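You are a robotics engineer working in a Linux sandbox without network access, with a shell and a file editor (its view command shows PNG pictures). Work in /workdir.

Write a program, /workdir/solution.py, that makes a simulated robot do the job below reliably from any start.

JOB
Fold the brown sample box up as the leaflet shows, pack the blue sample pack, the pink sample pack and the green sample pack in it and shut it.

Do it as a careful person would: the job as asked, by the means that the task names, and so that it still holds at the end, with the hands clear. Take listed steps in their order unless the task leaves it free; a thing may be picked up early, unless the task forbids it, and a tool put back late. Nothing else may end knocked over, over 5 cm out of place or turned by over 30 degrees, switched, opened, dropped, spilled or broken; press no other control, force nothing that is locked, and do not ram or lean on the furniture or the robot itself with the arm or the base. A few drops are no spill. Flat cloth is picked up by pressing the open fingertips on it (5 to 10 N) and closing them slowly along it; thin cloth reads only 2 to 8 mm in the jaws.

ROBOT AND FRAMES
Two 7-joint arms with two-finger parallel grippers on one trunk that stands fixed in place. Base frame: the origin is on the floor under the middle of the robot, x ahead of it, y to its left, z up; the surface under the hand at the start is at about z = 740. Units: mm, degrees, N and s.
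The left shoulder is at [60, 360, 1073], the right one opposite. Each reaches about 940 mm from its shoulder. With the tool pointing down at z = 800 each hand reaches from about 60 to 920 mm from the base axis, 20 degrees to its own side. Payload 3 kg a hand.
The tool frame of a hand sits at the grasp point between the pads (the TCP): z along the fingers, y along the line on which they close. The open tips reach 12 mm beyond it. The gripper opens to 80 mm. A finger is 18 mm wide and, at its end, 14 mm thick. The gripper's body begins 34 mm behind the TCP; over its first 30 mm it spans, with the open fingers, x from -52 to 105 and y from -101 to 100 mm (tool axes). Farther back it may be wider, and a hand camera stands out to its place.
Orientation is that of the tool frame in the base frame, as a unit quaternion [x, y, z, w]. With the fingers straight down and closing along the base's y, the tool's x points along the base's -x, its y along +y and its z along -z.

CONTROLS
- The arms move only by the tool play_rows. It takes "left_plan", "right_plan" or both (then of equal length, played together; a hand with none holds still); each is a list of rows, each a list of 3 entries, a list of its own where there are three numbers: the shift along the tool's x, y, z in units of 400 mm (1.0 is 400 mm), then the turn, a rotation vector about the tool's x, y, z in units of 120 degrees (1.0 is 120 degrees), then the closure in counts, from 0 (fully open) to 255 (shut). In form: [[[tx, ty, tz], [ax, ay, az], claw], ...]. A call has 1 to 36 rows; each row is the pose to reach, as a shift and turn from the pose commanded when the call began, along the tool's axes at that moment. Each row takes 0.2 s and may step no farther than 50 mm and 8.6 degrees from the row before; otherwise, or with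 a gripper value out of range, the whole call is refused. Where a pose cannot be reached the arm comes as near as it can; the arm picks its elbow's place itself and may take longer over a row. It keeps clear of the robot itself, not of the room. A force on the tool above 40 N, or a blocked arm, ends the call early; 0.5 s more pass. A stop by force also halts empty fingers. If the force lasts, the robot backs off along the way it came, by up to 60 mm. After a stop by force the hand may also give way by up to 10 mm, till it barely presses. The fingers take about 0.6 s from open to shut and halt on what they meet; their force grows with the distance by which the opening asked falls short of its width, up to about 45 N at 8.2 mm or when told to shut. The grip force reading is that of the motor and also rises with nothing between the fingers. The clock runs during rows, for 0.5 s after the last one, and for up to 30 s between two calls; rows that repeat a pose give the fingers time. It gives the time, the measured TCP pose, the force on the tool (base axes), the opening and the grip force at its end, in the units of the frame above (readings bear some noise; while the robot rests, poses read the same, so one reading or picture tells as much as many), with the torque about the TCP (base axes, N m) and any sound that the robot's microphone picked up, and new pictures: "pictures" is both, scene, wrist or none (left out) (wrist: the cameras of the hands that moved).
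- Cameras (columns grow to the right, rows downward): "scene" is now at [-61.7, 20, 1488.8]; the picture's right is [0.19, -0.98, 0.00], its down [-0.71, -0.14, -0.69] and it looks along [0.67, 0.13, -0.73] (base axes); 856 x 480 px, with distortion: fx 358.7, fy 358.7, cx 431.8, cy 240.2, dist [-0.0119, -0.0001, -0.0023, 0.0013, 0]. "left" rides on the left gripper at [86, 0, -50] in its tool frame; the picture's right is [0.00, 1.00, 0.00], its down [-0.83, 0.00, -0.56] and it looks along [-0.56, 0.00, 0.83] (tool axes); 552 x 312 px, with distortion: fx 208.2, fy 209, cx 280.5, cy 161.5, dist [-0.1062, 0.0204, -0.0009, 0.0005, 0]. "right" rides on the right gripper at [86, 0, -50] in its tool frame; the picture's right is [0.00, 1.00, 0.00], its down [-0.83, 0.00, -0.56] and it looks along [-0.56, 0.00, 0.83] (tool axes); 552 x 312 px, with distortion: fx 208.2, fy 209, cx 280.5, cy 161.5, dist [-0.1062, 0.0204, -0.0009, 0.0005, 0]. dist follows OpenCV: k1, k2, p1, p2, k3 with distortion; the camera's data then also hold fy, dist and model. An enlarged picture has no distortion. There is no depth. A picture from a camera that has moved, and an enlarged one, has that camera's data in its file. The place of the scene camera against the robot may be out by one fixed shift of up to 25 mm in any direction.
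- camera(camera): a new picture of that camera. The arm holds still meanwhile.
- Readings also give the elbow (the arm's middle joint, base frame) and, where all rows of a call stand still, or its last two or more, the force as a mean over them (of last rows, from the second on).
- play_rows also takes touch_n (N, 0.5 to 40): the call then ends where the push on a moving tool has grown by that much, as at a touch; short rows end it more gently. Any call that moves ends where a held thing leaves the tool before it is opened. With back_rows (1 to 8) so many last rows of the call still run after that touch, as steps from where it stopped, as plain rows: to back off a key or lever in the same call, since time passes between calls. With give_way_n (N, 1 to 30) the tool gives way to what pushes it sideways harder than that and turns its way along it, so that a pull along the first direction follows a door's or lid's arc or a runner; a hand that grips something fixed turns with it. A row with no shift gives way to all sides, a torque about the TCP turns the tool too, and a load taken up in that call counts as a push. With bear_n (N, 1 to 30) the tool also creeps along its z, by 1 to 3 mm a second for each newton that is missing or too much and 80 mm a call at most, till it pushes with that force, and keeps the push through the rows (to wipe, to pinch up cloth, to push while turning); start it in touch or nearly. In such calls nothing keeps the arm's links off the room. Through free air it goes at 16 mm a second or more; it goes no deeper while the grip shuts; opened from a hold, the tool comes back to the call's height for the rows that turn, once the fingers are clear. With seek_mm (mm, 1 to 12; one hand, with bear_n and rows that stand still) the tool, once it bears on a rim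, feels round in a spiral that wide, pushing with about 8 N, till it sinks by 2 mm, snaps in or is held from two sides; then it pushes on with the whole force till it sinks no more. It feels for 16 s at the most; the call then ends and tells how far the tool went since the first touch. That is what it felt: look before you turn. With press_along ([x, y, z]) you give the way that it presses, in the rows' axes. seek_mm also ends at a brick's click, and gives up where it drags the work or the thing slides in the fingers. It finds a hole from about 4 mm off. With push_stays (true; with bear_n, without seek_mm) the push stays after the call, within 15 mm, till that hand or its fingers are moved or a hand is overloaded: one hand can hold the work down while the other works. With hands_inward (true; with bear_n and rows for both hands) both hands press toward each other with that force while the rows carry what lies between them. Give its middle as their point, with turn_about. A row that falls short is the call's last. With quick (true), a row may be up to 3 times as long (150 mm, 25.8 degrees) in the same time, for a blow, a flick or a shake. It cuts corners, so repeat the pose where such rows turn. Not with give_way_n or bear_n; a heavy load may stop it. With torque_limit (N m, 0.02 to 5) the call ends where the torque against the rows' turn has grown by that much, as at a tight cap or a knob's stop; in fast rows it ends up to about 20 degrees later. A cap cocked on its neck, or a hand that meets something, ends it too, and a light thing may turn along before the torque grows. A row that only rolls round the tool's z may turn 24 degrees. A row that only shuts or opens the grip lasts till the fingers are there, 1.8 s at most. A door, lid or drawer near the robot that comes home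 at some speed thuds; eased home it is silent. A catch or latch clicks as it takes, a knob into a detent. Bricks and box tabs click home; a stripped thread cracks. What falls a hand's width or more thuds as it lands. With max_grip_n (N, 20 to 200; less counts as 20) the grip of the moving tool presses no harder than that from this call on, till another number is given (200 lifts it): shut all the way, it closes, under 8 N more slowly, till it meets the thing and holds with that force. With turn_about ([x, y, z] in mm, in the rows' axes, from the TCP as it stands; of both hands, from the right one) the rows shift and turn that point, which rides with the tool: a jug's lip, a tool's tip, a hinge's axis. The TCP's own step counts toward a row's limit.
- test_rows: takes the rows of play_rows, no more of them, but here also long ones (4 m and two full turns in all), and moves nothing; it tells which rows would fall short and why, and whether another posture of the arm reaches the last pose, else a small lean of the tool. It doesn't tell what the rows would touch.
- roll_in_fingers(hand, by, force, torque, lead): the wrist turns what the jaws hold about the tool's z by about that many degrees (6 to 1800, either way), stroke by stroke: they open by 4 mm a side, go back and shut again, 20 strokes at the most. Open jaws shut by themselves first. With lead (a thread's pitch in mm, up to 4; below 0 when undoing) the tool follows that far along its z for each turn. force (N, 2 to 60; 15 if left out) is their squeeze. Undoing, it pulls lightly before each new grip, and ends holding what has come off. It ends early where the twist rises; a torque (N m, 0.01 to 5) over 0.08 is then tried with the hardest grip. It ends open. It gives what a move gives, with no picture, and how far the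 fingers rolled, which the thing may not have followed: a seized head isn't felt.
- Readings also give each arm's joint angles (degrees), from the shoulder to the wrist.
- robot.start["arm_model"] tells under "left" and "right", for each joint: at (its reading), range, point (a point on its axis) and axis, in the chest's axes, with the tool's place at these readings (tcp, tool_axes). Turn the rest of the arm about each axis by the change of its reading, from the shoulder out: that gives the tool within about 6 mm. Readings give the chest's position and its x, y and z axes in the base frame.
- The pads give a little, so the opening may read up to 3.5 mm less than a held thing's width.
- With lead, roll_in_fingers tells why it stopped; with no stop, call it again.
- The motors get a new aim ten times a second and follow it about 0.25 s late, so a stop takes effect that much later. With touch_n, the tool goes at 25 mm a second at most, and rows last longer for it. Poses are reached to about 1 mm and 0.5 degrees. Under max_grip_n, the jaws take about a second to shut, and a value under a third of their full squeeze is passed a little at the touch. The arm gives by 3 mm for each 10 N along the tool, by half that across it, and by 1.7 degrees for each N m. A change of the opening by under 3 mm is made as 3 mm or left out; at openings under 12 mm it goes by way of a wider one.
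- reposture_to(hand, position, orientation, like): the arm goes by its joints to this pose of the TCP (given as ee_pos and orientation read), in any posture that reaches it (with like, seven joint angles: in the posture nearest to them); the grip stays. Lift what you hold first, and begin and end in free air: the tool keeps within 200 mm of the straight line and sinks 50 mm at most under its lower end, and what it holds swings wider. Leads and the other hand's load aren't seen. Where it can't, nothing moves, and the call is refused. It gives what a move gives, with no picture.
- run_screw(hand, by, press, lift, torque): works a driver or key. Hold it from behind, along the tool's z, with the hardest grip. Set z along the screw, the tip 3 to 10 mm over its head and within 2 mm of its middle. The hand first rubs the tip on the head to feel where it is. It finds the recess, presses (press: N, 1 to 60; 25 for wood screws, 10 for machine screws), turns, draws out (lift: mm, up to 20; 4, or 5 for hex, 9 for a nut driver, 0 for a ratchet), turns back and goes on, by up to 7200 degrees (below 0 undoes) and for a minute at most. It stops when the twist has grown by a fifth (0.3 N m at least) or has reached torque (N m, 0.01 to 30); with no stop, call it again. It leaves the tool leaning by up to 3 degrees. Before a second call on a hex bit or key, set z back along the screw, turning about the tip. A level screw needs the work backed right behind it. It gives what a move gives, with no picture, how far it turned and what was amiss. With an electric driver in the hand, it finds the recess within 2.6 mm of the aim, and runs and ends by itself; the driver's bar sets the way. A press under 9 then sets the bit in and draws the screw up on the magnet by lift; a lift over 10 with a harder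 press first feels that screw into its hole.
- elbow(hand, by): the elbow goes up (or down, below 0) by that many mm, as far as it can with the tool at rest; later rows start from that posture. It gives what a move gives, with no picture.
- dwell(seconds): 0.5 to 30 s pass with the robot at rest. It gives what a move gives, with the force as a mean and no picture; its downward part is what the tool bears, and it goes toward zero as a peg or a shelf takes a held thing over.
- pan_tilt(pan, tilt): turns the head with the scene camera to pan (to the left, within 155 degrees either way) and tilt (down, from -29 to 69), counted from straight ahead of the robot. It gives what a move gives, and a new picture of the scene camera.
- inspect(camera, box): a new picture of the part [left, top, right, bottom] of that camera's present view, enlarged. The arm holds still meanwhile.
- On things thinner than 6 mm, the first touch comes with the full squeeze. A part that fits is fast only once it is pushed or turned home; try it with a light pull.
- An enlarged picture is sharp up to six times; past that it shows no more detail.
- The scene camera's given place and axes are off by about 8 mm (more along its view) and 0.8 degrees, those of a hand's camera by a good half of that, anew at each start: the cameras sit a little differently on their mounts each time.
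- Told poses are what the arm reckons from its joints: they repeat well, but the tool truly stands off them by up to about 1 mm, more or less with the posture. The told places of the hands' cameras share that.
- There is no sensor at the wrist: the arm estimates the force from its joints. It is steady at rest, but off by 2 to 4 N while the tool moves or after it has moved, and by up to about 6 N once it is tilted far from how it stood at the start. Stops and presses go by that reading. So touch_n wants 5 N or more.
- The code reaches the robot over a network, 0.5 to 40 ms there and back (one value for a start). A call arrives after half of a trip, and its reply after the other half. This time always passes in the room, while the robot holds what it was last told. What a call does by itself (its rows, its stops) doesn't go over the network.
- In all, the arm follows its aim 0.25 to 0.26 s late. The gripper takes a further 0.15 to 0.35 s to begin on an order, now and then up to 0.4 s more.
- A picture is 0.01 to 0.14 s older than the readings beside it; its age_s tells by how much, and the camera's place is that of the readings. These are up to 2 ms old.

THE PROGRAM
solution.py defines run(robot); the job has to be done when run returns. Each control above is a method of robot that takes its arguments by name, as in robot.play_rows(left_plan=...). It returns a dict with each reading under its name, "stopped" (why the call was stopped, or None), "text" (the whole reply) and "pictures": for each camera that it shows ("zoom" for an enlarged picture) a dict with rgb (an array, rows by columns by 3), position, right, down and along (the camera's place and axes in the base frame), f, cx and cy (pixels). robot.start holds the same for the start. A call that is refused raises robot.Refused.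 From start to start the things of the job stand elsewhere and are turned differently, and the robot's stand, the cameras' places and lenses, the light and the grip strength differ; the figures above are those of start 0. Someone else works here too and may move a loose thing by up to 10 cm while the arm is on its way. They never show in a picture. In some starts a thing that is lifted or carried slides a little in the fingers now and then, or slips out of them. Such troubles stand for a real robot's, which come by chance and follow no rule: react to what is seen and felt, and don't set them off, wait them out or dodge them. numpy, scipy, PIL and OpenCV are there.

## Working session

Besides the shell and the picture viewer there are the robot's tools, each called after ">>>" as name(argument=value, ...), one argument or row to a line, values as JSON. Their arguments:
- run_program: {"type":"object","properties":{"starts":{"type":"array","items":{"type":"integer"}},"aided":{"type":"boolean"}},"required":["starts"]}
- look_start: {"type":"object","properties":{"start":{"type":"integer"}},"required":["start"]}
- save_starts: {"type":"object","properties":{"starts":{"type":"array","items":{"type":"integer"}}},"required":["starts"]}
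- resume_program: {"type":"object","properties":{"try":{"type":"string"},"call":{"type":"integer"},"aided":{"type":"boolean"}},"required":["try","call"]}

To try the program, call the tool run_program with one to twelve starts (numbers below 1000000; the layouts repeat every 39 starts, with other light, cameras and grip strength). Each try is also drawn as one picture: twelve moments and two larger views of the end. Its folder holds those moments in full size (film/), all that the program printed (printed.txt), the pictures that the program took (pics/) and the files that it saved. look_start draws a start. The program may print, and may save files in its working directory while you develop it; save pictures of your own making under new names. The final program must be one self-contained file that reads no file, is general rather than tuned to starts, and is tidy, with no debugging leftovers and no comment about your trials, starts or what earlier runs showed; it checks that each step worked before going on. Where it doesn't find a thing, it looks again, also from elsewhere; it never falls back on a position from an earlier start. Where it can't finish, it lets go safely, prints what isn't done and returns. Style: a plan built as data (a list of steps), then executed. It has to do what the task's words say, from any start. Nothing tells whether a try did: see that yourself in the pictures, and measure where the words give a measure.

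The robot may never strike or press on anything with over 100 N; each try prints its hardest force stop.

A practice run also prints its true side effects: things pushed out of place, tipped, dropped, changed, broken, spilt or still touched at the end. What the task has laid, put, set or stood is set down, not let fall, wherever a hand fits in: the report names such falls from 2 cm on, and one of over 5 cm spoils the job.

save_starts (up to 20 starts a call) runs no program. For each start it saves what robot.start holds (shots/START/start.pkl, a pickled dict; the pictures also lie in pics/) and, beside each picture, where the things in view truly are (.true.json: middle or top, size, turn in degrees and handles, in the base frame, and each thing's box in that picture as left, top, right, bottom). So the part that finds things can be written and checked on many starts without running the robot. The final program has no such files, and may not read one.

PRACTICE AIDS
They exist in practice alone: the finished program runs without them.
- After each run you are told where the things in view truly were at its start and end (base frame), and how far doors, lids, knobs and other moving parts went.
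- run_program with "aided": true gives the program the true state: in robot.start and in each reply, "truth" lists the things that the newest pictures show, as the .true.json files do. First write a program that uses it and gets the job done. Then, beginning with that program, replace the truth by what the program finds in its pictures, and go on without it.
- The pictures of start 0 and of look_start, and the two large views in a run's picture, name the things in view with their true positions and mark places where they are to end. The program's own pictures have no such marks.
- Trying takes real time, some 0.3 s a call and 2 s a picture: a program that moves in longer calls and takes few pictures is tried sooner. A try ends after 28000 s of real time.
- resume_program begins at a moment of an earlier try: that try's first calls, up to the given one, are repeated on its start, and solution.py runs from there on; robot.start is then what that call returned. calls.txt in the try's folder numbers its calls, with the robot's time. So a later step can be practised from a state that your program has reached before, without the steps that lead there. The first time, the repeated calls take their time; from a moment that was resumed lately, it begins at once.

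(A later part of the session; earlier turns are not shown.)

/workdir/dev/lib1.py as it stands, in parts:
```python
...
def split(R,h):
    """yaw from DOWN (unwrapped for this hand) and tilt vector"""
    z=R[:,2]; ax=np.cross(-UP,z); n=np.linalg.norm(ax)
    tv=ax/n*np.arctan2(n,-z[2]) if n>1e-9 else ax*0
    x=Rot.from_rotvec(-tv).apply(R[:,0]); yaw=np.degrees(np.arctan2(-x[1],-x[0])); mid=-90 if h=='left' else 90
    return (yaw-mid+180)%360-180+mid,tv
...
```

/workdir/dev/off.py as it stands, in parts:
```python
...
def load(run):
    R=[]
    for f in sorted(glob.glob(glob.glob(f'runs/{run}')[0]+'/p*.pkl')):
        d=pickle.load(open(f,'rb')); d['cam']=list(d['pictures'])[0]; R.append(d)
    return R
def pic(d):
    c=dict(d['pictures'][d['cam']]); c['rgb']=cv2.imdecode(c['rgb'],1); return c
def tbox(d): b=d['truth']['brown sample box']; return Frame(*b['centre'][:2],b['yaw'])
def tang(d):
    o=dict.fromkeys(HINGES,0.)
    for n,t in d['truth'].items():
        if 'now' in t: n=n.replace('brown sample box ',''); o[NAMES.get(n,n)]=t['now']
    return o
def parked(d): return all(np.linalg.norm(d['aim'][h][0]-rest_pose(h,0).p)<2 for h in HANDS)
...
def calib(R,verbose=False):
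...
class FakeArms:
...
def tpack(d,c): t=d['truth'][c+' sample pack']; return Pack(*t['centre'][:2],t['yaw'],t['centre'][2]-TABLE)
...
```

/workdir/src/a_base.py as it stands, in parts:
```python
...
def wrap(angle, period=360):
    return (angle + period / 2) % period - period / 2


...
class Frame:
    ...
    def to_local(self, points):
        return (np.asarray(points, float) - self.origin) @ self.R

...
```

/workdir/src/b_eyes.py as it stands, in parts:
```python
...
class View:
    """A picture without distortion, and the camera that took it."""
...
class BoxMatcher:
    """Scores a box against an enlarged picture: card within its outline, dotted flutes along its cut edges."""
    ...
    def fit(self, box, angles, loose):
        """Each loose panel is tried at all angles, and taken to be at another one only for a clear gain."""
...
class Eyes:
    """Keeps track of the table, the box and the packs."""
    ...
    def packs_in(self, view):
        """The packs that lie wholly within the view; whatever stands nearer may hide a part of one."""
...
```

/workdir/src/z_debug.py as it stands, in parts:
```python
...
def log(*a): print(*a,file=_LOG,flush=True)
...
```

```bash
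cd /workdir && cat dev/lg.py; cat dev/e1.py; python3 dev/e1.py 071 | cut -c1-200
```

```text
import re,glob,sys,numpy as np
def parse(d):
    steps=[]
    for l in open(d+'/log.txt'):
        m=re.match(r'(\d+) t(\d+) (.*?)( #\d)?( <-.*)? *$',l)
        if m: steps.append(dict(n=int(m[1]),what=m[3].strip(),k=m[4] or '',rows=[],notes=[])); continue
        if not steps: continue
        m=re.match(r'      (\d+) (.*)',l)
        if m:
            r=dict(n=int(m[1]),txt=m[2])
            for h,p,f,w in re.findall(r'([LR])\[(.*?)\] f\[(.*?)\] w([\d.]+)',m[2]): r[h]=(np.array(p.split(),float),np.array(f.split(),float),float(w))
            b=re.search(r'box\((-?\d+),(-?\d+),(\d+)',m[2])
            if b: r['box']=np.array(b.groups(),float)
            steps[-1]['rows'].append(r)
        else: steps[-1]['notes'].append(l.strip())
    return steps
exec(open('dev/lg.py').read())
np.set_printoptions(precision=1,suppress=True)
for key,ab in (('near side','NS'),('far side','FS'),('lift the front','FW'),('near wing','NW'),('far wing','FW'),('flap','F')):
  print(key)
  for d in sorted(glob.glob(f'runs/{sys.argv[1]}*')):
    for s in parse(d):
        if key in s['what'] and s['rows']:
            R=s['rows']; 
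            for i in range(2,len(R)):
                h=[h for h in 'LR' if h in R[i]]
                if len(h)==1 and R[i][h[0]][0][2]>35 and h[0] in R[i-1]:
                    h=h[0]; ang=re.findall(r' '+ab+r'(\d+)',R[i]['txt']); 
                    print('  ',d[-2:],s['k'],h,R[i-1][h][1],'top',R[i][h][1],ang[-1:] ,R[i].get('box',0)-R[0].get('box',0)); break
near side
   40  L [14.7 -2.5  4.8] top [ 9.9 -1.2  4.6] ['52'] [4. 0. 0.]
   42  L [14.7 -5.1  6.5] top [ 8.9 -3.8  4.3] ['57'] [ 3. -1.  0.]
   43  L [1.2 0.2 1.4] top [-1.   0.5 -1.1] [] [ 2. -2.  0.]
   43  #2 L [15.2 -3.1  6.1] top [ 7.9 -0.9  4.4] ['56'] [ 4. -2.  0.]
   44  R [8.9 2.9 4.1] top [9.  5.1 2.8] ['53'] [4. 0. 1.]
   45  R [17.5  1.   7. ] top [10.9  1.2  9.6] ['57'] [3. 1. 0.]
   47  R [13.7  0.8  6.7] top [9.5 1.6 4.8] ['54'] [4. 0. 1.]
   51  R [16.3  2.1  6.6] top [10.5  0.4  6.4] ['56'] [4. 1. 0.]
   54  L [12.7 -4.5  4.3] top [ 9.6 -3.9  3.6] ['55'] [3. 0. 0.]
   62  L [13.5 -0.2  5. ] top [9.3 0.3 4. ] ['57'] [ 3. -2.  0.]
   64  L [ 9.8 -4.4  1.3] top [ 7.5 -3.8  3.7] ['56'] [3. 0. 0.]
   66  L [4.  1.7 2.6] top [ 0.4  0.8 -2.3] [] [ 2. -1.  0.]
   66  #2 L [2.6 0.1 1. ] top [ 0.8  0.8 -1.5] [] [ 3. -1.  0.]
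   66  #3 L [15.  -3.7  4.3] top [ 8.8 -1.2  3.7] ['56'] [ 4. -1.  0.]
   69  L [11.4 -5.6  6.1] top [ 8.5 -1.5  4.5] ['55'] [4. 0. 0.]
far side
   40  R [-18.    2.4   0.1] top [-0.4  1.1 -1.3] [] [-1. -2. -1.]
   40  #2 R [-15.7   2.    0.3] top [-7.9  4.7  6. ] ['58'] [-1. -2. -1.]
   42  R [-14.5   0.1   0.7] top [-8.1  3.6  4.8] ['59'] [-1. -2. -1.]
   43  R [-14.3   1.    0.6] top [-8.4  3.9  4.6] ['59'] [-1. -1. -1.]
   44  R [-16.2   1.6  -0.6] top [-8.6  5.6  2.5] ['58'] [-1. -2. -1.]
   45  R [-15.1   0.8   1.1] top [-8.8  2.7  5.8] ['58'] [-2. -2. -1.]
   47  R [-12.4  -2.3  -0.8] top [-6.3  2.3  2.4] ['58'] [-1. -1. -1.]
   51  R [-14.    1.3  -1.8] top [-5.8  4.9  4.2] ['58'] [-1. -2. -1.]
   54  R [-12.    1.5  -0.1] top [-7.9  6.   4.7] ['57'] [-1. -1.  0.]
   62  R [-14.7  -0.9   1.2] top [-7.5  1.8  3.3] ['58'] [-1. -2. -1.]
   64  R [-14.    0.   -1.1] top [-6.9  3.4  1.7] ['59'] [-1. -2. -1.]
   66  R [-14.3   1.   -0.7] top [-6.5  3.1  4.6] ['58'] [-1. -2. -1.]
   69  R [-10.1  -1.6   0. ] top [-8.2  2.7  4.6] ['57'] [-1. -1. -1.]
lift the front
   40  L [  2.5 -10.4   5.2] top [-0.9 -3.6  6.5] ['53'] [ 1.  0. -1.]
   42  L [  4.4 -12.1   5.4] top [-2.5 -3.   3.6] ['53'] [1. 0. 0.]
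   43  L [  6.2 -11.3   8. ] top [ 0.4 -3.7  4.1] ['54'] [1. 1. 0.]
   44  L [  2.8 -13.6   7.2] top [-0.7 -5.2  2.5] ['54'] [0. 0. 0.]
   45  L [  5.2 -15.6   6.1] top [-1.1 -4.5  3.1] ['54'] [1. 0. 0.]
   47  L [  3.3 -10.3   3.1] top [-1.3 -3.5  3.6] ['54'] [1. 0. 0.]
   51  L [  2.9 -12.8   3.7] top [-1.9 -4.4  0.8] ['54'] [1. 0. 0.]
   54  L [  2.4 -14.7   6.3] top [-2.6 -4.5  1.6] ['52'] [1. 0. 0.]
   62  L [  2.5 -11.    5.3] top [-1.  -1.6  2.5] ['54'] [1. 0. 0.]
   64  L [  1.9 -14.2   5.7] top [-1.5 -6.1  3.6] ['53'] [1. 0. 0.]
   66  L [  4.6 -13.6   3.9] top [ 0.1 -4.   1.2] ['54'] [1. 0. 0.]
   69  L [  0.4 -14.5   4.2] top [-0.7 -4.8  1.7] ['55'] [1. 1. 0.]
near wing
   40  L [ 7.3 -1.3  0.4] top [ 7.6 -2.2  1.8] ['54'] [ 5.  0. -1.]
   42  L [ 8.7 -2.1  2.8] top [11.1 -5.8  3.1] ['51'] [5. 1. 0.]
   43  L [ 9.2 -1.1  2.2] top [ 9.1 -5.8  5.2] ['53'] [ 6.  0. -1.]
   44  L [10.5 -3.1  1.3] top [ 8.6 -6.3  5.2] ['54'] [5. 0. 0.]
   45  L [ 8.8 -1.2  0.8] top [ 8.4 -2.8  2.8] ['52'] [5. 0. 0.]
   47  L [10.1 -3.1  5.3] top [ 9.5 -4.8  3.1] ['49'] [5. 0. 0.]
   51  L [ 8.1 -2.4 -0.3] top [ 8.7 -4.9  4.4] ['53'] [5. 0. 0.]
   54  L [11.8 -3.8  3.9] top [10.  -7.   3.3] ['52'] [ 4.  1. -1.]
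   62  L [10.1 -1.2  1.5] top [ 8.5 -3.8  1.8] ['53'] [ 6.  0. -1.]
   64  L [12.9 -3.   5.2] top [ 9.3 -3.9  3.4] ['52'] [6. 0. 0.]
   66  L [12.4 -2.8  3.8] top [10.  -3.9  2.6] ['50'] [5. 0. 0.]
   69  L [ 8.5 -2.6  3.1] top [ 8.5 -6.   2.5] ['49'] [5. 0. 0.]
far wing
   40  R [-17.5   3.6  -0.3] top [-7.3  3.4  2.7] ['58'] [ 3. -3. -1.]
   42  R [-12.6   0.3   1.1] top [-8.1  4.   6.9] ['57'] [ 2. -2. -1.]
   43  R [-14.    3.2  -0.3] top [-8.4  6.   4.2] ['56'] [ 2. -2. -1.]
   44  R [-14.5   3.3  -2.2] top [-9.8  4.5  3.7] ['57'] [ 2. -2. -1.]
   45  R [-20.4   3.7   0.5] top [-0.1  0.4  0.7] ['89'] [ 2. -3. -2.]
   45  #2 R [-16.3   3.8  -1.8] top [-10.8   7.2   3.9] ['57'] [ 1. -3. -1.]
   47  R [-15.    1.1  -0.3] top [-8.5  3.5  4.4] ['57'] [ 2. -2. -1.]
   51  R [-11.3   3.   -0.8] top [-8.6  3.5  3. ] ['56'] [ 1. -1.  0.]
   54  R [-15.3   3.    0. ] top [-9.2  8.3  4.1] ['57'] [ 1. -2.  0.]
   62  R [-16.6   3.    0. ] top [-9.2  4.5  5.1] ['57'] [ 2. -2. -1.]
   64  R [-17.2   3.1  -0.1] top [-8.4  4.3  3.8] ['60'] [ 2. -2. -1.]
   66  R [-15.2   3.5   0.2] top [-9.6  4.4  4.7] ['57'] [ 2. -2. -1.]
   69  R [-13.9   2.8   1.7] top [-10.5   5.7   5.8] ['57'] [ 0. -2. -1.]
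flap
   40  R [-0.4 13.7  3.3] top [-1.3  9.   5.4] ['56'] [ 1. -1.  0.]
   42  R [1.3 9.9 6.8] top [1.7 7.7 8.6] ['56'] [ 2. -1.  0.]
   43  R [ 0.9 15.3  4.7] top [ 1.6 11.7  8. ] ['56'] [0. 0. 0.]
   44  L [-1.1 -0.7 -0.7] top [-1.7  0.9  0.5] [] [ 0. -1.  0.]
   44  #2 R [-1.  10.4  2.5] top [-0.9 10.8  6.4] ['56'] [1. 0. 0.]
   45  R [-0.5 15.9  5.2] top [ 2.  11.8 10.3] ['57'] [1. 0. 0.]
   47  R [-0.2  0.5  0.6] top [-0.6 -1.  -0.3] [] [ 2.  1. -1.]
   47  #2 R [ 0.9 12.5  3. ] top [2.8 9.7 7.6] ['57'] [1. 0. 0.]
   51  R [ 1.6 13.5  1.8] top [2.3 9.5 4.6] ['57'] [0. 0. 0.]
   54  R [ 2.  19.6  5.7] top [ 0.8 12.   9.4] ['58'] [ 1. -1.  0.]
   62  R [ 1.2 13.7  4.6] top [2.5 9.8 7. ] ['57'] [1. 0. 0.]
   64  R [ 2.1 13.5  3.4] top [ 3.9 10.   5.4] ['58'] [ 1. -1.  0.]
   66  R [ 1.4 13.   3.4] top [0.8 8.6 6.3] ['57'] [1. 0. 0.]
   69  R [-1.2 -1.6  1.3] top [-1.   0.3 -0.3] [] [ 0. -1.  0.]
   69  #2 R [ 2.  14.4  3.6] top [0.6 9.8 8.5] ['56'] [1. 0. 0.]
```

```bash
cd /workdir && cat dev/rep.py; cat dev/off.py | head -60; python3 - <<'EOF'
import pickle,numpy as np
L=pickle.load(open('dev/lay.pkl','rb'))
print(type(L), (list(L.items())[0] if isinstance(L,dict) else L[0]))
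EOF
cat dev/e3.py
```

```text
def rep(path,*pairs):
    s=open(path).read()
    for a,b in zip(pairs[::2],pairs[1::2]):
        assert s.count(a)==1,(s.count(a),a[:80])
        s=s.replace(a,b)
    open(path,'w').write(s)
def between(path,a,b,new):
    s=open(path).read(); assert s.count(a)==1,(s.count(a),a); i=s.index(a); j=s.index(b,i) if b else len(s)
    open(path,'w').write(s[:i]+new+s[j:])
A,B,C,Z='src/a_base.py','src/b_eyes.py','src/c_job.py','src/z_debug.py'
import pickle,glob,time,sys,os
os.chdir('/workdir')
exec(open('src/a_base.py').read()); exec(open('src/b_eyes.py').read())
np.set_printoptions(precision=1,suppress=True,linewidth=200)
NAMES={'right side':'near side','left side':'far side','right front ear':'near front ear','left front ear':'far front ear','right back ear':'near back ear','left back ear':'far back ear',
 'right lid wing':'near wing','left lid wing':'far wing','lid flap':'flap'}
ab=lambda n:''.join(w[0] for w in n.split()).upper()
def load(run):
    R=[]
    for f in sorted(glob.glob(glob.glob(f'runs/{run}')[0]+'/p*.pkl')):
        d=pickle.load(open(f,'rb')); d['cam']=list(d['pictures'])[0]; R.append(d)
    return R
def pic(d):
    c=dict(d['pictures'][d['cam']]); c['rgb']=cv2.imdecode(c['rgb'],1); return c
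def tbox(d): b=d['truth']['brown sample box']; return Frame(*b['centre'][:2],b['yaw'])
def tang(d):
    o=dict.fromkeys(HINGES,0.)
    for n,t in d['truth'].items():
        if 'now' in t: n=n.replace('brown sample box ',''); o[NAMES.get(n,n)]=t['now']
    return o
def parked(d): return all(np.linalg.norm(d['aim'][h][0]-rest_pose(h,0).p)<2 for h in HANDS)
def err(a,b): return vec(a.x-b.x,a.y-b.y,wrap(a.yaw-b.yaw))
FLAT=dict.fromkeys(HINGES,0.)
def calib(R,verbose=False):
    cams={'scene':Camera((15,.8)),'left':Camera((4,.45)),'right':Camera((4,.45))}; cams['zoom']=cams['scene']
    S=[d for d in R if d['step']=='start']
    wide=View(pic([d for d in S if d['cam']=='scene'][-1]),cams['scene'])
    b,sc=search_table(wide,FLAT,Frame(600,-100,180),np.arange(0,360,3.))
    views=[];blanks=[]
    for d in [[d for d in S if d['cam']=='zoom'][-1]]+[d for d in S if d['cam'] in HANDS]:
        v=View(pic(d),cams[d['cam']]); bb,s=search_table(v,FLAT,b,b.yaw+np.arange(-4,5,1.))
        v.camera.tint=np.median(v.tint[v.covered(solids(placed_panels(bb,FLAT)))>0],0)-TINTS['card']
        views.append(v); blanks.append(bb)
        if verbose: print(d['cam'],round(s,2),err(bb,tbox(S[-1])),v.camera.tint*100)
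    b=calibrate(views,blanks)
    if verbose: print('calib',err(b,tbox(S[-1])),*[cams[k].error for k in ('scene','left','right')])
    return cams,b,views
def overlay(d,v,box,angles,im=None,col=(0,255,0)):
    if im is None:
        c=pic(d); im=c['rgb']
        if 'dist' in c: im=cv2.undistort(im,v.K,c['dist'])
        im=np.ascontiguousarray(im[...,::-1])
    pl=placed_panels(box,angles); m=v.covered(solids(pl)); e=cv2.morphologyEx(m,cv2.MORPH_GRADIENT,np.ones((2,2),'u1'))>0; im[e]=col
    p,f=visible_cut_edges(pl,v.eye)
    for u in v.project(p[f>0.1][::2]): cv2.circle(im,(int(round(u[0])),int(round(u[1]))),0,(0,0,255),-1)
    return im

GRIP_HEIGHT=7.5
LATCHED={'front wall':90,'wall top':87,'inner wall':93,'near side':89,'far side':89,'near front ear':90,'far front ear':90}
def shapes_for(step):
    for k,v in {'near side':[{'near side':78}],'far side':[{'far side':78}],'front ears':[{'near front ear':80,'far front ear':80}],'fold the back ears':[{'near back ear':80,'far back ear':80}],
      'lift the front':[{'front wall':21}],'inner wall':[LATCHED,{'front wall':51,'wall top':42,'inner wall':63}],'press the back':[{'near back ear':88,'far back ear':88}],'near wing':[{'near wing':88}],'far wing':[{'far wing':88}],
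      'flap':[{'flap':54}],'back wall':[{'back wall':38}],'shut':[{'back wall':88,'lid':93,'flap':85}]}.items():
        if k in step: return v
    return []
class FakeArms:
    def __init__(s): s.q={}
    def call(s,control,camera=None,**kw):
        k='zoom' if control=='inspect' else camera; return {'pictures':{k:pic(s.q[k])}}
    def park(s,*a): pass
<class 'dict'> (0, {'edge': np.float64(434.0), 'left': np.float64(510.0), 'box': (584.0, -14.0, 164.0), 'packs': {'blue': (631.0, 333.0, -32.0), 'pink': (495.0, 218.0, 74.0), 'green': (853.0, 239.0, -73.0)}, 'leaf': []})
exec(open('/workdir/dev/off.py').read())
for run in sorted(glob.glob(f'runs/{sys.argv[1]}*')):
    R=load(run[5:]); last={}
    for d in R:
        for c in COLOURS:
            if c+' sample pack' not in d['truth']: continue
            p=tpack(d,c); 
            if c in last and p.z<12 and last[c].z<12 and np.linalg.norm(p.origin-last[c].origin)>4: print(run[-2:],d['n'],d['step'][:30],d['cam'],c,last[c].origin[:2],'->',p.origin[:2],round(wrap(p.yaw-last[c].yaw,180)),'L',d['aim']['left'][0])
            last[c]=p
```

```bash
cd /workdir && python3 - <<'EOF'
import pickle,numpy as np
L=pickle.load(open('dev/lay.pkl','rb'))
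for k,v in L.items():
    print(k,int(v['edge']),int(v['left']),[int(x) for x in v['box']],' '.join(f"{c[0]}({p[0]:.0f},{p[1]:.0f},{p[2]:.0f})r{np.hypot(p[0]-60,p[1]-360):.0f}" for c,p in v['packs'].items()))
EOF
cat arm.py | head -60
```

```text
0 434 510 [584, -14, 164] b(631,333,-32)r572 p(495,218,74)r458 g(853,239,-73)r802
1 537 409 [727, -223, 174] b(622,192,-117)r587 p(755,189,67)r716 g(857,241,100)r806
2 436 510 [622, -62, 176] b(504,286,-129)r450 p(654,262,-16)r602 g(781,136,-33)r755
3 382 369 [628, -247, 162] b(483,98,145)r498 p(651,172,-127)r620 g(713,68,-165)r715
4 436 511 [626, -77, 152] b(537,165,73)r515 p(747,150,-96)r718 g(786,324,57)r727
5 440 496 [666, -48, -163] b(526,204,-142)r491 p(645,331,164)r586 g(768,338,123)r708
6 386 301 [572, -347, -144] b(552,-69,87)r653 p(788,49,177)r792 g(659,-92,168)r750
7 438 365 [592, -219, -173] b(627,65,-139)r639 p(573,228,-76)r530 g(776,153,135)r745
8 390 365 [636, -311, -173] b(631,-17,-118)r684 p(511,15,-89)r568 g(779,63,17)r778
9 386 522 [560, -22, 169] b(555,391,-125)r496 p(591,249,-105)r542 g(691,360,-7)r631
10 431 508 [577, 4, -179] b(639,333,-175)r580 p(569,249,-6)r521 g(843,336,37)r783
11 380 460 [646, -124, -173] b(704,147,156)r678 p(503,144,62)r493 g(616,270,169)r563
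12 484 360 [650, -188, -160] b(573,111,28)r570 p(867,14,-115)r878 g(760,50,-77)r766
13 332 524 [578, -84, -157] b(512,269,145)r461 p(673,154,31)r647 g(683,275,-28)r629
14 429 383 [647, -249, -150] b(610,35,-66)r639 p(507,4,-113)r571 g(763,69,-140)r761
15 242 415 [516, -193, 171] b(345,145,38)r357 p(436,33,-13)r498 g(485,132,93)r482
16 390 508 [552, -36, -165] b(769,324,145)r710 p(573,260,-120)r523 g(710,202,154)r669
17 441 448 [671, -124, 168] b(536,157,-141)r517 p(648,268,-115)r595 g(759,234,143)r710
18 433 458 [587, -94, -161] b(536,229,-158)r494 p(783,51,95)r786 g(785,237,-65)r735
19 429 523 [643, -33, 156] b(485,199,-94)r454 p(698,289,44)r642 g(598,258,84)r548
20 568 227 [722, -265, 15] b(628,158,-91)r603 p(749,128,-83)r727 g(847,184,140)r806
21 479 316 [701, -260, -169] b(624,190,121)r589 p(729,50,-110)r737 g(594,48,-13)r618
22 380 369 [670, -311, -173] b(515,137,160)r507 p(513,7,173)r574 g(762,104,57)r747
23 424 394 [606, -230, 148] b(509,83,91)r528 p(620,51,-121)r640 g(854,30,40)r860
24 391 452 [545, -80, -167] b(500,193,56)r471 p(588,221,-90)r546 g(683,252,-89)r632
25 442 363 [572, -233, 179] b(505,115,118)r508 p(792,19,-101)r808 g(674,67,-56)r680
26 338 415 [556, -213, 153] b(427,166,-25)r415 p(605,169,-42)r577 g(406,-5,-129)r503
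27 384 316 [638, -328, 161] b(656,39,-91)r677 p(698,-74,-2)r772 g(474,-155,-8)r661
28 388 358 [566, -166, -166] b(501,170,135)r480 p(638,117,-80)r627 g(730,196,-128)r690
29 386 464 [576, -104, 151] b(503,135,153)r497 p(634,224,104)r590 g(633,111,153)r625
30 346 440 [572, -144, 167] b(436,266,95)r388 p(534,167,-6)r512 g(673,184,-93)r638
31 487 408 [641, -136, -149] b(607,206,-6)r568 p(796,250,131)r744 g(762,109,80)r746
32 437 360 [687, -308, -170] b(595,185,-2)r563 p(618,44,-87)r641 g(790,69,60)r786
33 343 451 [549, -33, 145] b(435,219,145)r401 p(607,288,-156)r552 g(726,191,-84)r687
34 437 460 [687, -128, -172] b(614,216,0)r572 p(705,126,-3)r686 g(661,338,3)r601
35 480 464 [658, -112, -180] b(572,310,-19)r514 p(715,179,132)r680 g(816,301,162)r758
36 436 408 [698, -204, 147] b(538,200,-40)r504 p(680,63,-105)r687 g(809,81,-26)r799
37 387 409 [585, -271, -174] b(468,84,72)r493 p(653,58,-16)r665 g(793,86,-42)r783
38 483 421 [649, -147, 142] b(650,159,-18)r623 p(842,187,-109)r801 g(541,123,-85)r536
import numpy as np,pickle
from scipy.spatial.transform import Rotation as Rot
from scipy.optimize import least_squares
np.set_printoptions(precision=1,suppress=True,linewidth=200)
M=pickle.load(open('shots/10/start.pkl','rb'))['arm_model']; CH=np.array([0,0,1073.])
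def fk(h,q):
    m=M[h]; R=np.eye(3); t=CH.copy(); pts=[];axs=[]
    for i in range(7):
        a=np.array(m['axis'][i]); p=np.array(m['point'][i]); pts.append(R@p+t); axs.append(R@a)
        Ri=Rot.from_rotvec(a*np.radians(q[i]-m['at'][i])).as_matrix(); t=t+R@(p-Ri@p); R=R@Ri
    return R@m['tcp']+t,R@np.array(m['tool_axes']).T,np.array(pts),np.array(axs)
def swivel(h,q):
    p,R,P,X=fk(h,q); d=P[4]-P[0]; d/=np.linalg.norm(d); e=P[3]-P[0]; e-=d*(e@d)
    up=np.array([0,0,1.])-d*d[2]; up/=np.linalg.norm(up); out=np.cross(up,d)*(1 if h=='left' else -1)
    return np.degrees(np.arctan2(e@out,e@up))
def ik(h,p,R,sw,q0):
    def f(q):
        a,b,_,_=fk(h,q); return np.r_[a-p,Rot.from_matrix(b@R.T).as_rotvec()*200,(swivel(h,q)-sw)*.3]
    lo,hi=np.array(M[h]['range']).T
    r=least_squares(f,np.clip(q0,lo+1,hi-1),bounds=(lo,hi)); return r.x,np.linalg.norm(r.fun[:6])
def track(h,q,p,R,n=25):
    q=np.array(q,float); p0,R0,_,_=fk(h,q); rv=Rot.from_matrix(R@R0.T).as_rotvec()
    for k in list(np.arange(1,n+1)/n)+[1]*3:
        a,b,P,X=fk(h,q); J=np.vstack([np.cross(X,a-P).T,X.T*200])
        e=np.r_[p0+(p-p0)*k-a,Rot.from_matrix(Rot.from_rotvec(rv*k).as_matrix()@R0@b.T).as_rotvec()*200]
        q+=np.degrees(J.T@np.linalg.solve(J@J.T+25*np.eye(6),e))
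    return q
if __name__=='__main__':
    D=np.diag([-1.,1,-1]); Z=lambda a:Rot.from_euler('z',a,degrees=True).as_matrix()
    print(fk('right',[133.1,-58.6,-102.0,115.8,-65.0,67.5,-119.7])[0],swivel('right',[133.1,-58.6,-102.0,115.8,-65.0,67.5,-119.7]),swivel('right',[54.4,-46.0,-76.8,152.5,-56.2,57.4,-37.8]))
    print(track('right',[54.4,-46.0,-76.8,152.5,-56.2,57.4,-37.8],np.array([600,-150,900.]),Z(180)@D))
    for sw in (25,35,45,55):
        q,e=ik('right',np.array([470,-500,930.]),Z(90)@D,sw,[-100,45,90,150,-50,55,-60]); print(sw,q,e)
        for p,y in (((600,-100,755),180),((780,-100,755),180),((400,-100,755),0),((550,-330,755),90),((550,100,755),90)):
            q2=track('right',q,np.array(p,float),Z(y)@D); print('    ',p,q2,round(swivel('right',q2)),fk('right',q2)[2][3])
```

```bash
cd /workdir && sed -n 60,90p dev/off.py; cat > dev/e32.py <<'EOF'
exec(open('/workdir/dev/off.py').read())
for run in sorted(glob.glob(f'runs/{sys.argv[1]}*')):
    R=load(run[5:]); cams,b,_=calib(R); E=Eyes(FakeArms()); E.cameras=cams
    h=[l for l in open(run+'/log.txt') if l.startswith('edge')][0].split(); E.edge,E.left=float(h[1]),float(h[3])
    o=run[-2:]
    for d in R:
        if d['cam']=='zoom' and parked(d) and any(w in d['step'] for w in('pack the','room')):
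            v=View(pic(d),cams['scene']); B=tbox(d); _,E.box,E.angles=BoxMatcher(v).fit(B,tang(d),[])
            P=E.packs_in(v); o+=' |'
            for c,p in P.items():
                t=B.to_local(tpack(d,c).origin)
                if abs(t[0])<90 and abs(t[1])<80:
                    e=E.box.to_local(p.origin)-t; o+=f" {c[0]}{t[0]:.0f}({e[0]:.0f},{e[1]:.0f},{wrap(p.yaw-tpack(d,c).yaw,180):.0f})"
    print(o,flush=True)
EOF
python3 dev/e32.py 071
```

```text
    def park(s,*a): pass
    def travel(s,*a): raise Trouble('would look round')
    def measured(s,h): r=s.q[h]['read']; return Pose(vec(*r[h+'_ee_pos']),Rotation.from_quat(r[h+'_orientation']).as_matrix(),0)
def tpack(d,c): t=d['truth'][c+' sample pack']; return Pack(*t['centre'][:2],t['yaw'],t['centre'][2]-TABLE)
def perr(a,b): return f"({a.x-b.x:.0f},{a.y-b.y:.0f},{wrap(a.yaw-b.yaw,180):.0f},z{a.z-b.z:.0f}{'E' if a.on_edge else ''})"
40 | b-34(-1,-0,1) | p29(-1,-0,-0) b-34(-0,-1,-0) | p-20(-1,-1,-0) b-61(1,-0,-1) | p-21(-0,-1,2) g44(1,-1,-0) b-61(0,-1,1) | p-10(-0,-1,1) g44(0,0,-0) b-51(0,-1,-0)
42 | b-35(-2,0,1) | p26(-0,-0,-0) b-35(-1,0,-0) | p-17(-1,0,-0) b-57(-0,0,-0) | p-19(-1,-0,-0) g42(0,1,-1) b-59(1,0,0) | p-9(2,-1,-0) g42(1,0,-1) b-49(0,-1,-0)
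43 | b-35(-0,1,-2) | p27(-0,1,-1) b-35(-0,0,-2) | p-18(-1,0,-0) b-59(1,1,0) | p-20(-1,-0,-0) g42(1,1,-0) b-61(2,1,0) | p-9(1,-0,1) g42(1,-0,1) b-49(2,-1,0)
44 | b-37(-2,0,-2) | p26(-1,-0,-1) b-37(-1,-1,0) | p-18(1,-1,1) b-58(1,0,0) | p-18(-1,-0,0) g42(-0,1,-2) b-59(1,1,-0) | p-9(-0,-1,-1) g42(0,1,-1) b-49(-0,-0,-0)
45 | b-34(-1,1,0) | p28(1,-0,-0) b-34(-0,1,0) | p28(-0,1,-0) b-33(-1,1,0) | p-19(-1,0,1) b-59(-0,1,1) | p-19(-1,-1,1) g45(1,-0,0) b-60(1,0,1) | p-7(0,-1,2) g44(1,-0,0) b-48(1,-0,1)
47 | b-35(-3,-0,0) | p27(-1,-0,-0) b-35(-1,-0,-0) | p-18(0,0,0) b-59(2,-0,0) | p-18(0,-0,0) g42(0,-1,-0) b-59(2,0,-0) | p-10(1,-0,1) g42(1,-1,-0) b-50(1,0,0)
51 | b-38(-1,-1,-0) | p24(-0,-0,-0) b-38(-1,-1,-1) | p-20(-1,-1,-0) b-60(-1,1,-1) | p-20(0,-1,-0) g40(-1,-0,-1) b-60(0,-0,-1) | p-7(-1,-1,1) g40(1,-1,-1) b-48(0,0,-0)
54 | b-39(-1,0,-0) | p23(0,-0,-1) b-39(-1,0,0) | p-20(-0,-1,-1) b-60(-1,-0,-0) | p-20(0,-1,-0) g40(-5,-0,-1) b-60(-0,-1,-0) | p-8(0,-1,-0) g40(-4,-0,0) b-48(-1,-0,0)
62 | b-37(-1,0,-1) | p25(1,1,-0) b-37(-1,-0,-1) | p-19(-0,-0,-0) b-60(2,-0,0) | p-20(0,-1,-0) g41(0,-1,-1) b-60(1,-1,-0) | p-9(0,-0,-1) g41(1,-1,0) b-49(0,-0,0)
64 | b-35(-2,1,1) | p28(-1,-1,-1) b-35(-1,1,1) | p-20(-0,-0,-0) b-60(1,-0,-0) | p-20(0,-0,0) g43(-1,0,1) b-60(1,0,0) | p-10(0,-1,0) g43(0,0,0) b-51(1,0,1)
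66 | b-35(-2,-1,0) | p27(-0,-0,0) b-35(-2,-1,-1) | p-18(-0,0,1) b-58(1,-1,0) | p-18(0,-0,1) g41(1,-0,-1) b-58(1,-1,0) | p-9(-1,-0,0) g41(1,-0,-1) b-50(1,-1,0)
69 | b-36(-1,-1,-1) | p26(0,-1,0) b-36(-1,-1,-1) | p-17(-1,-1,1) b-58(1,-0,0) | p-18(-0,-1,-0) g42(1,0,-1) b-59(2,-0,0) | p-8(0,-1,1) g42(0,0,-0) b-48(0,-1,-0)
```

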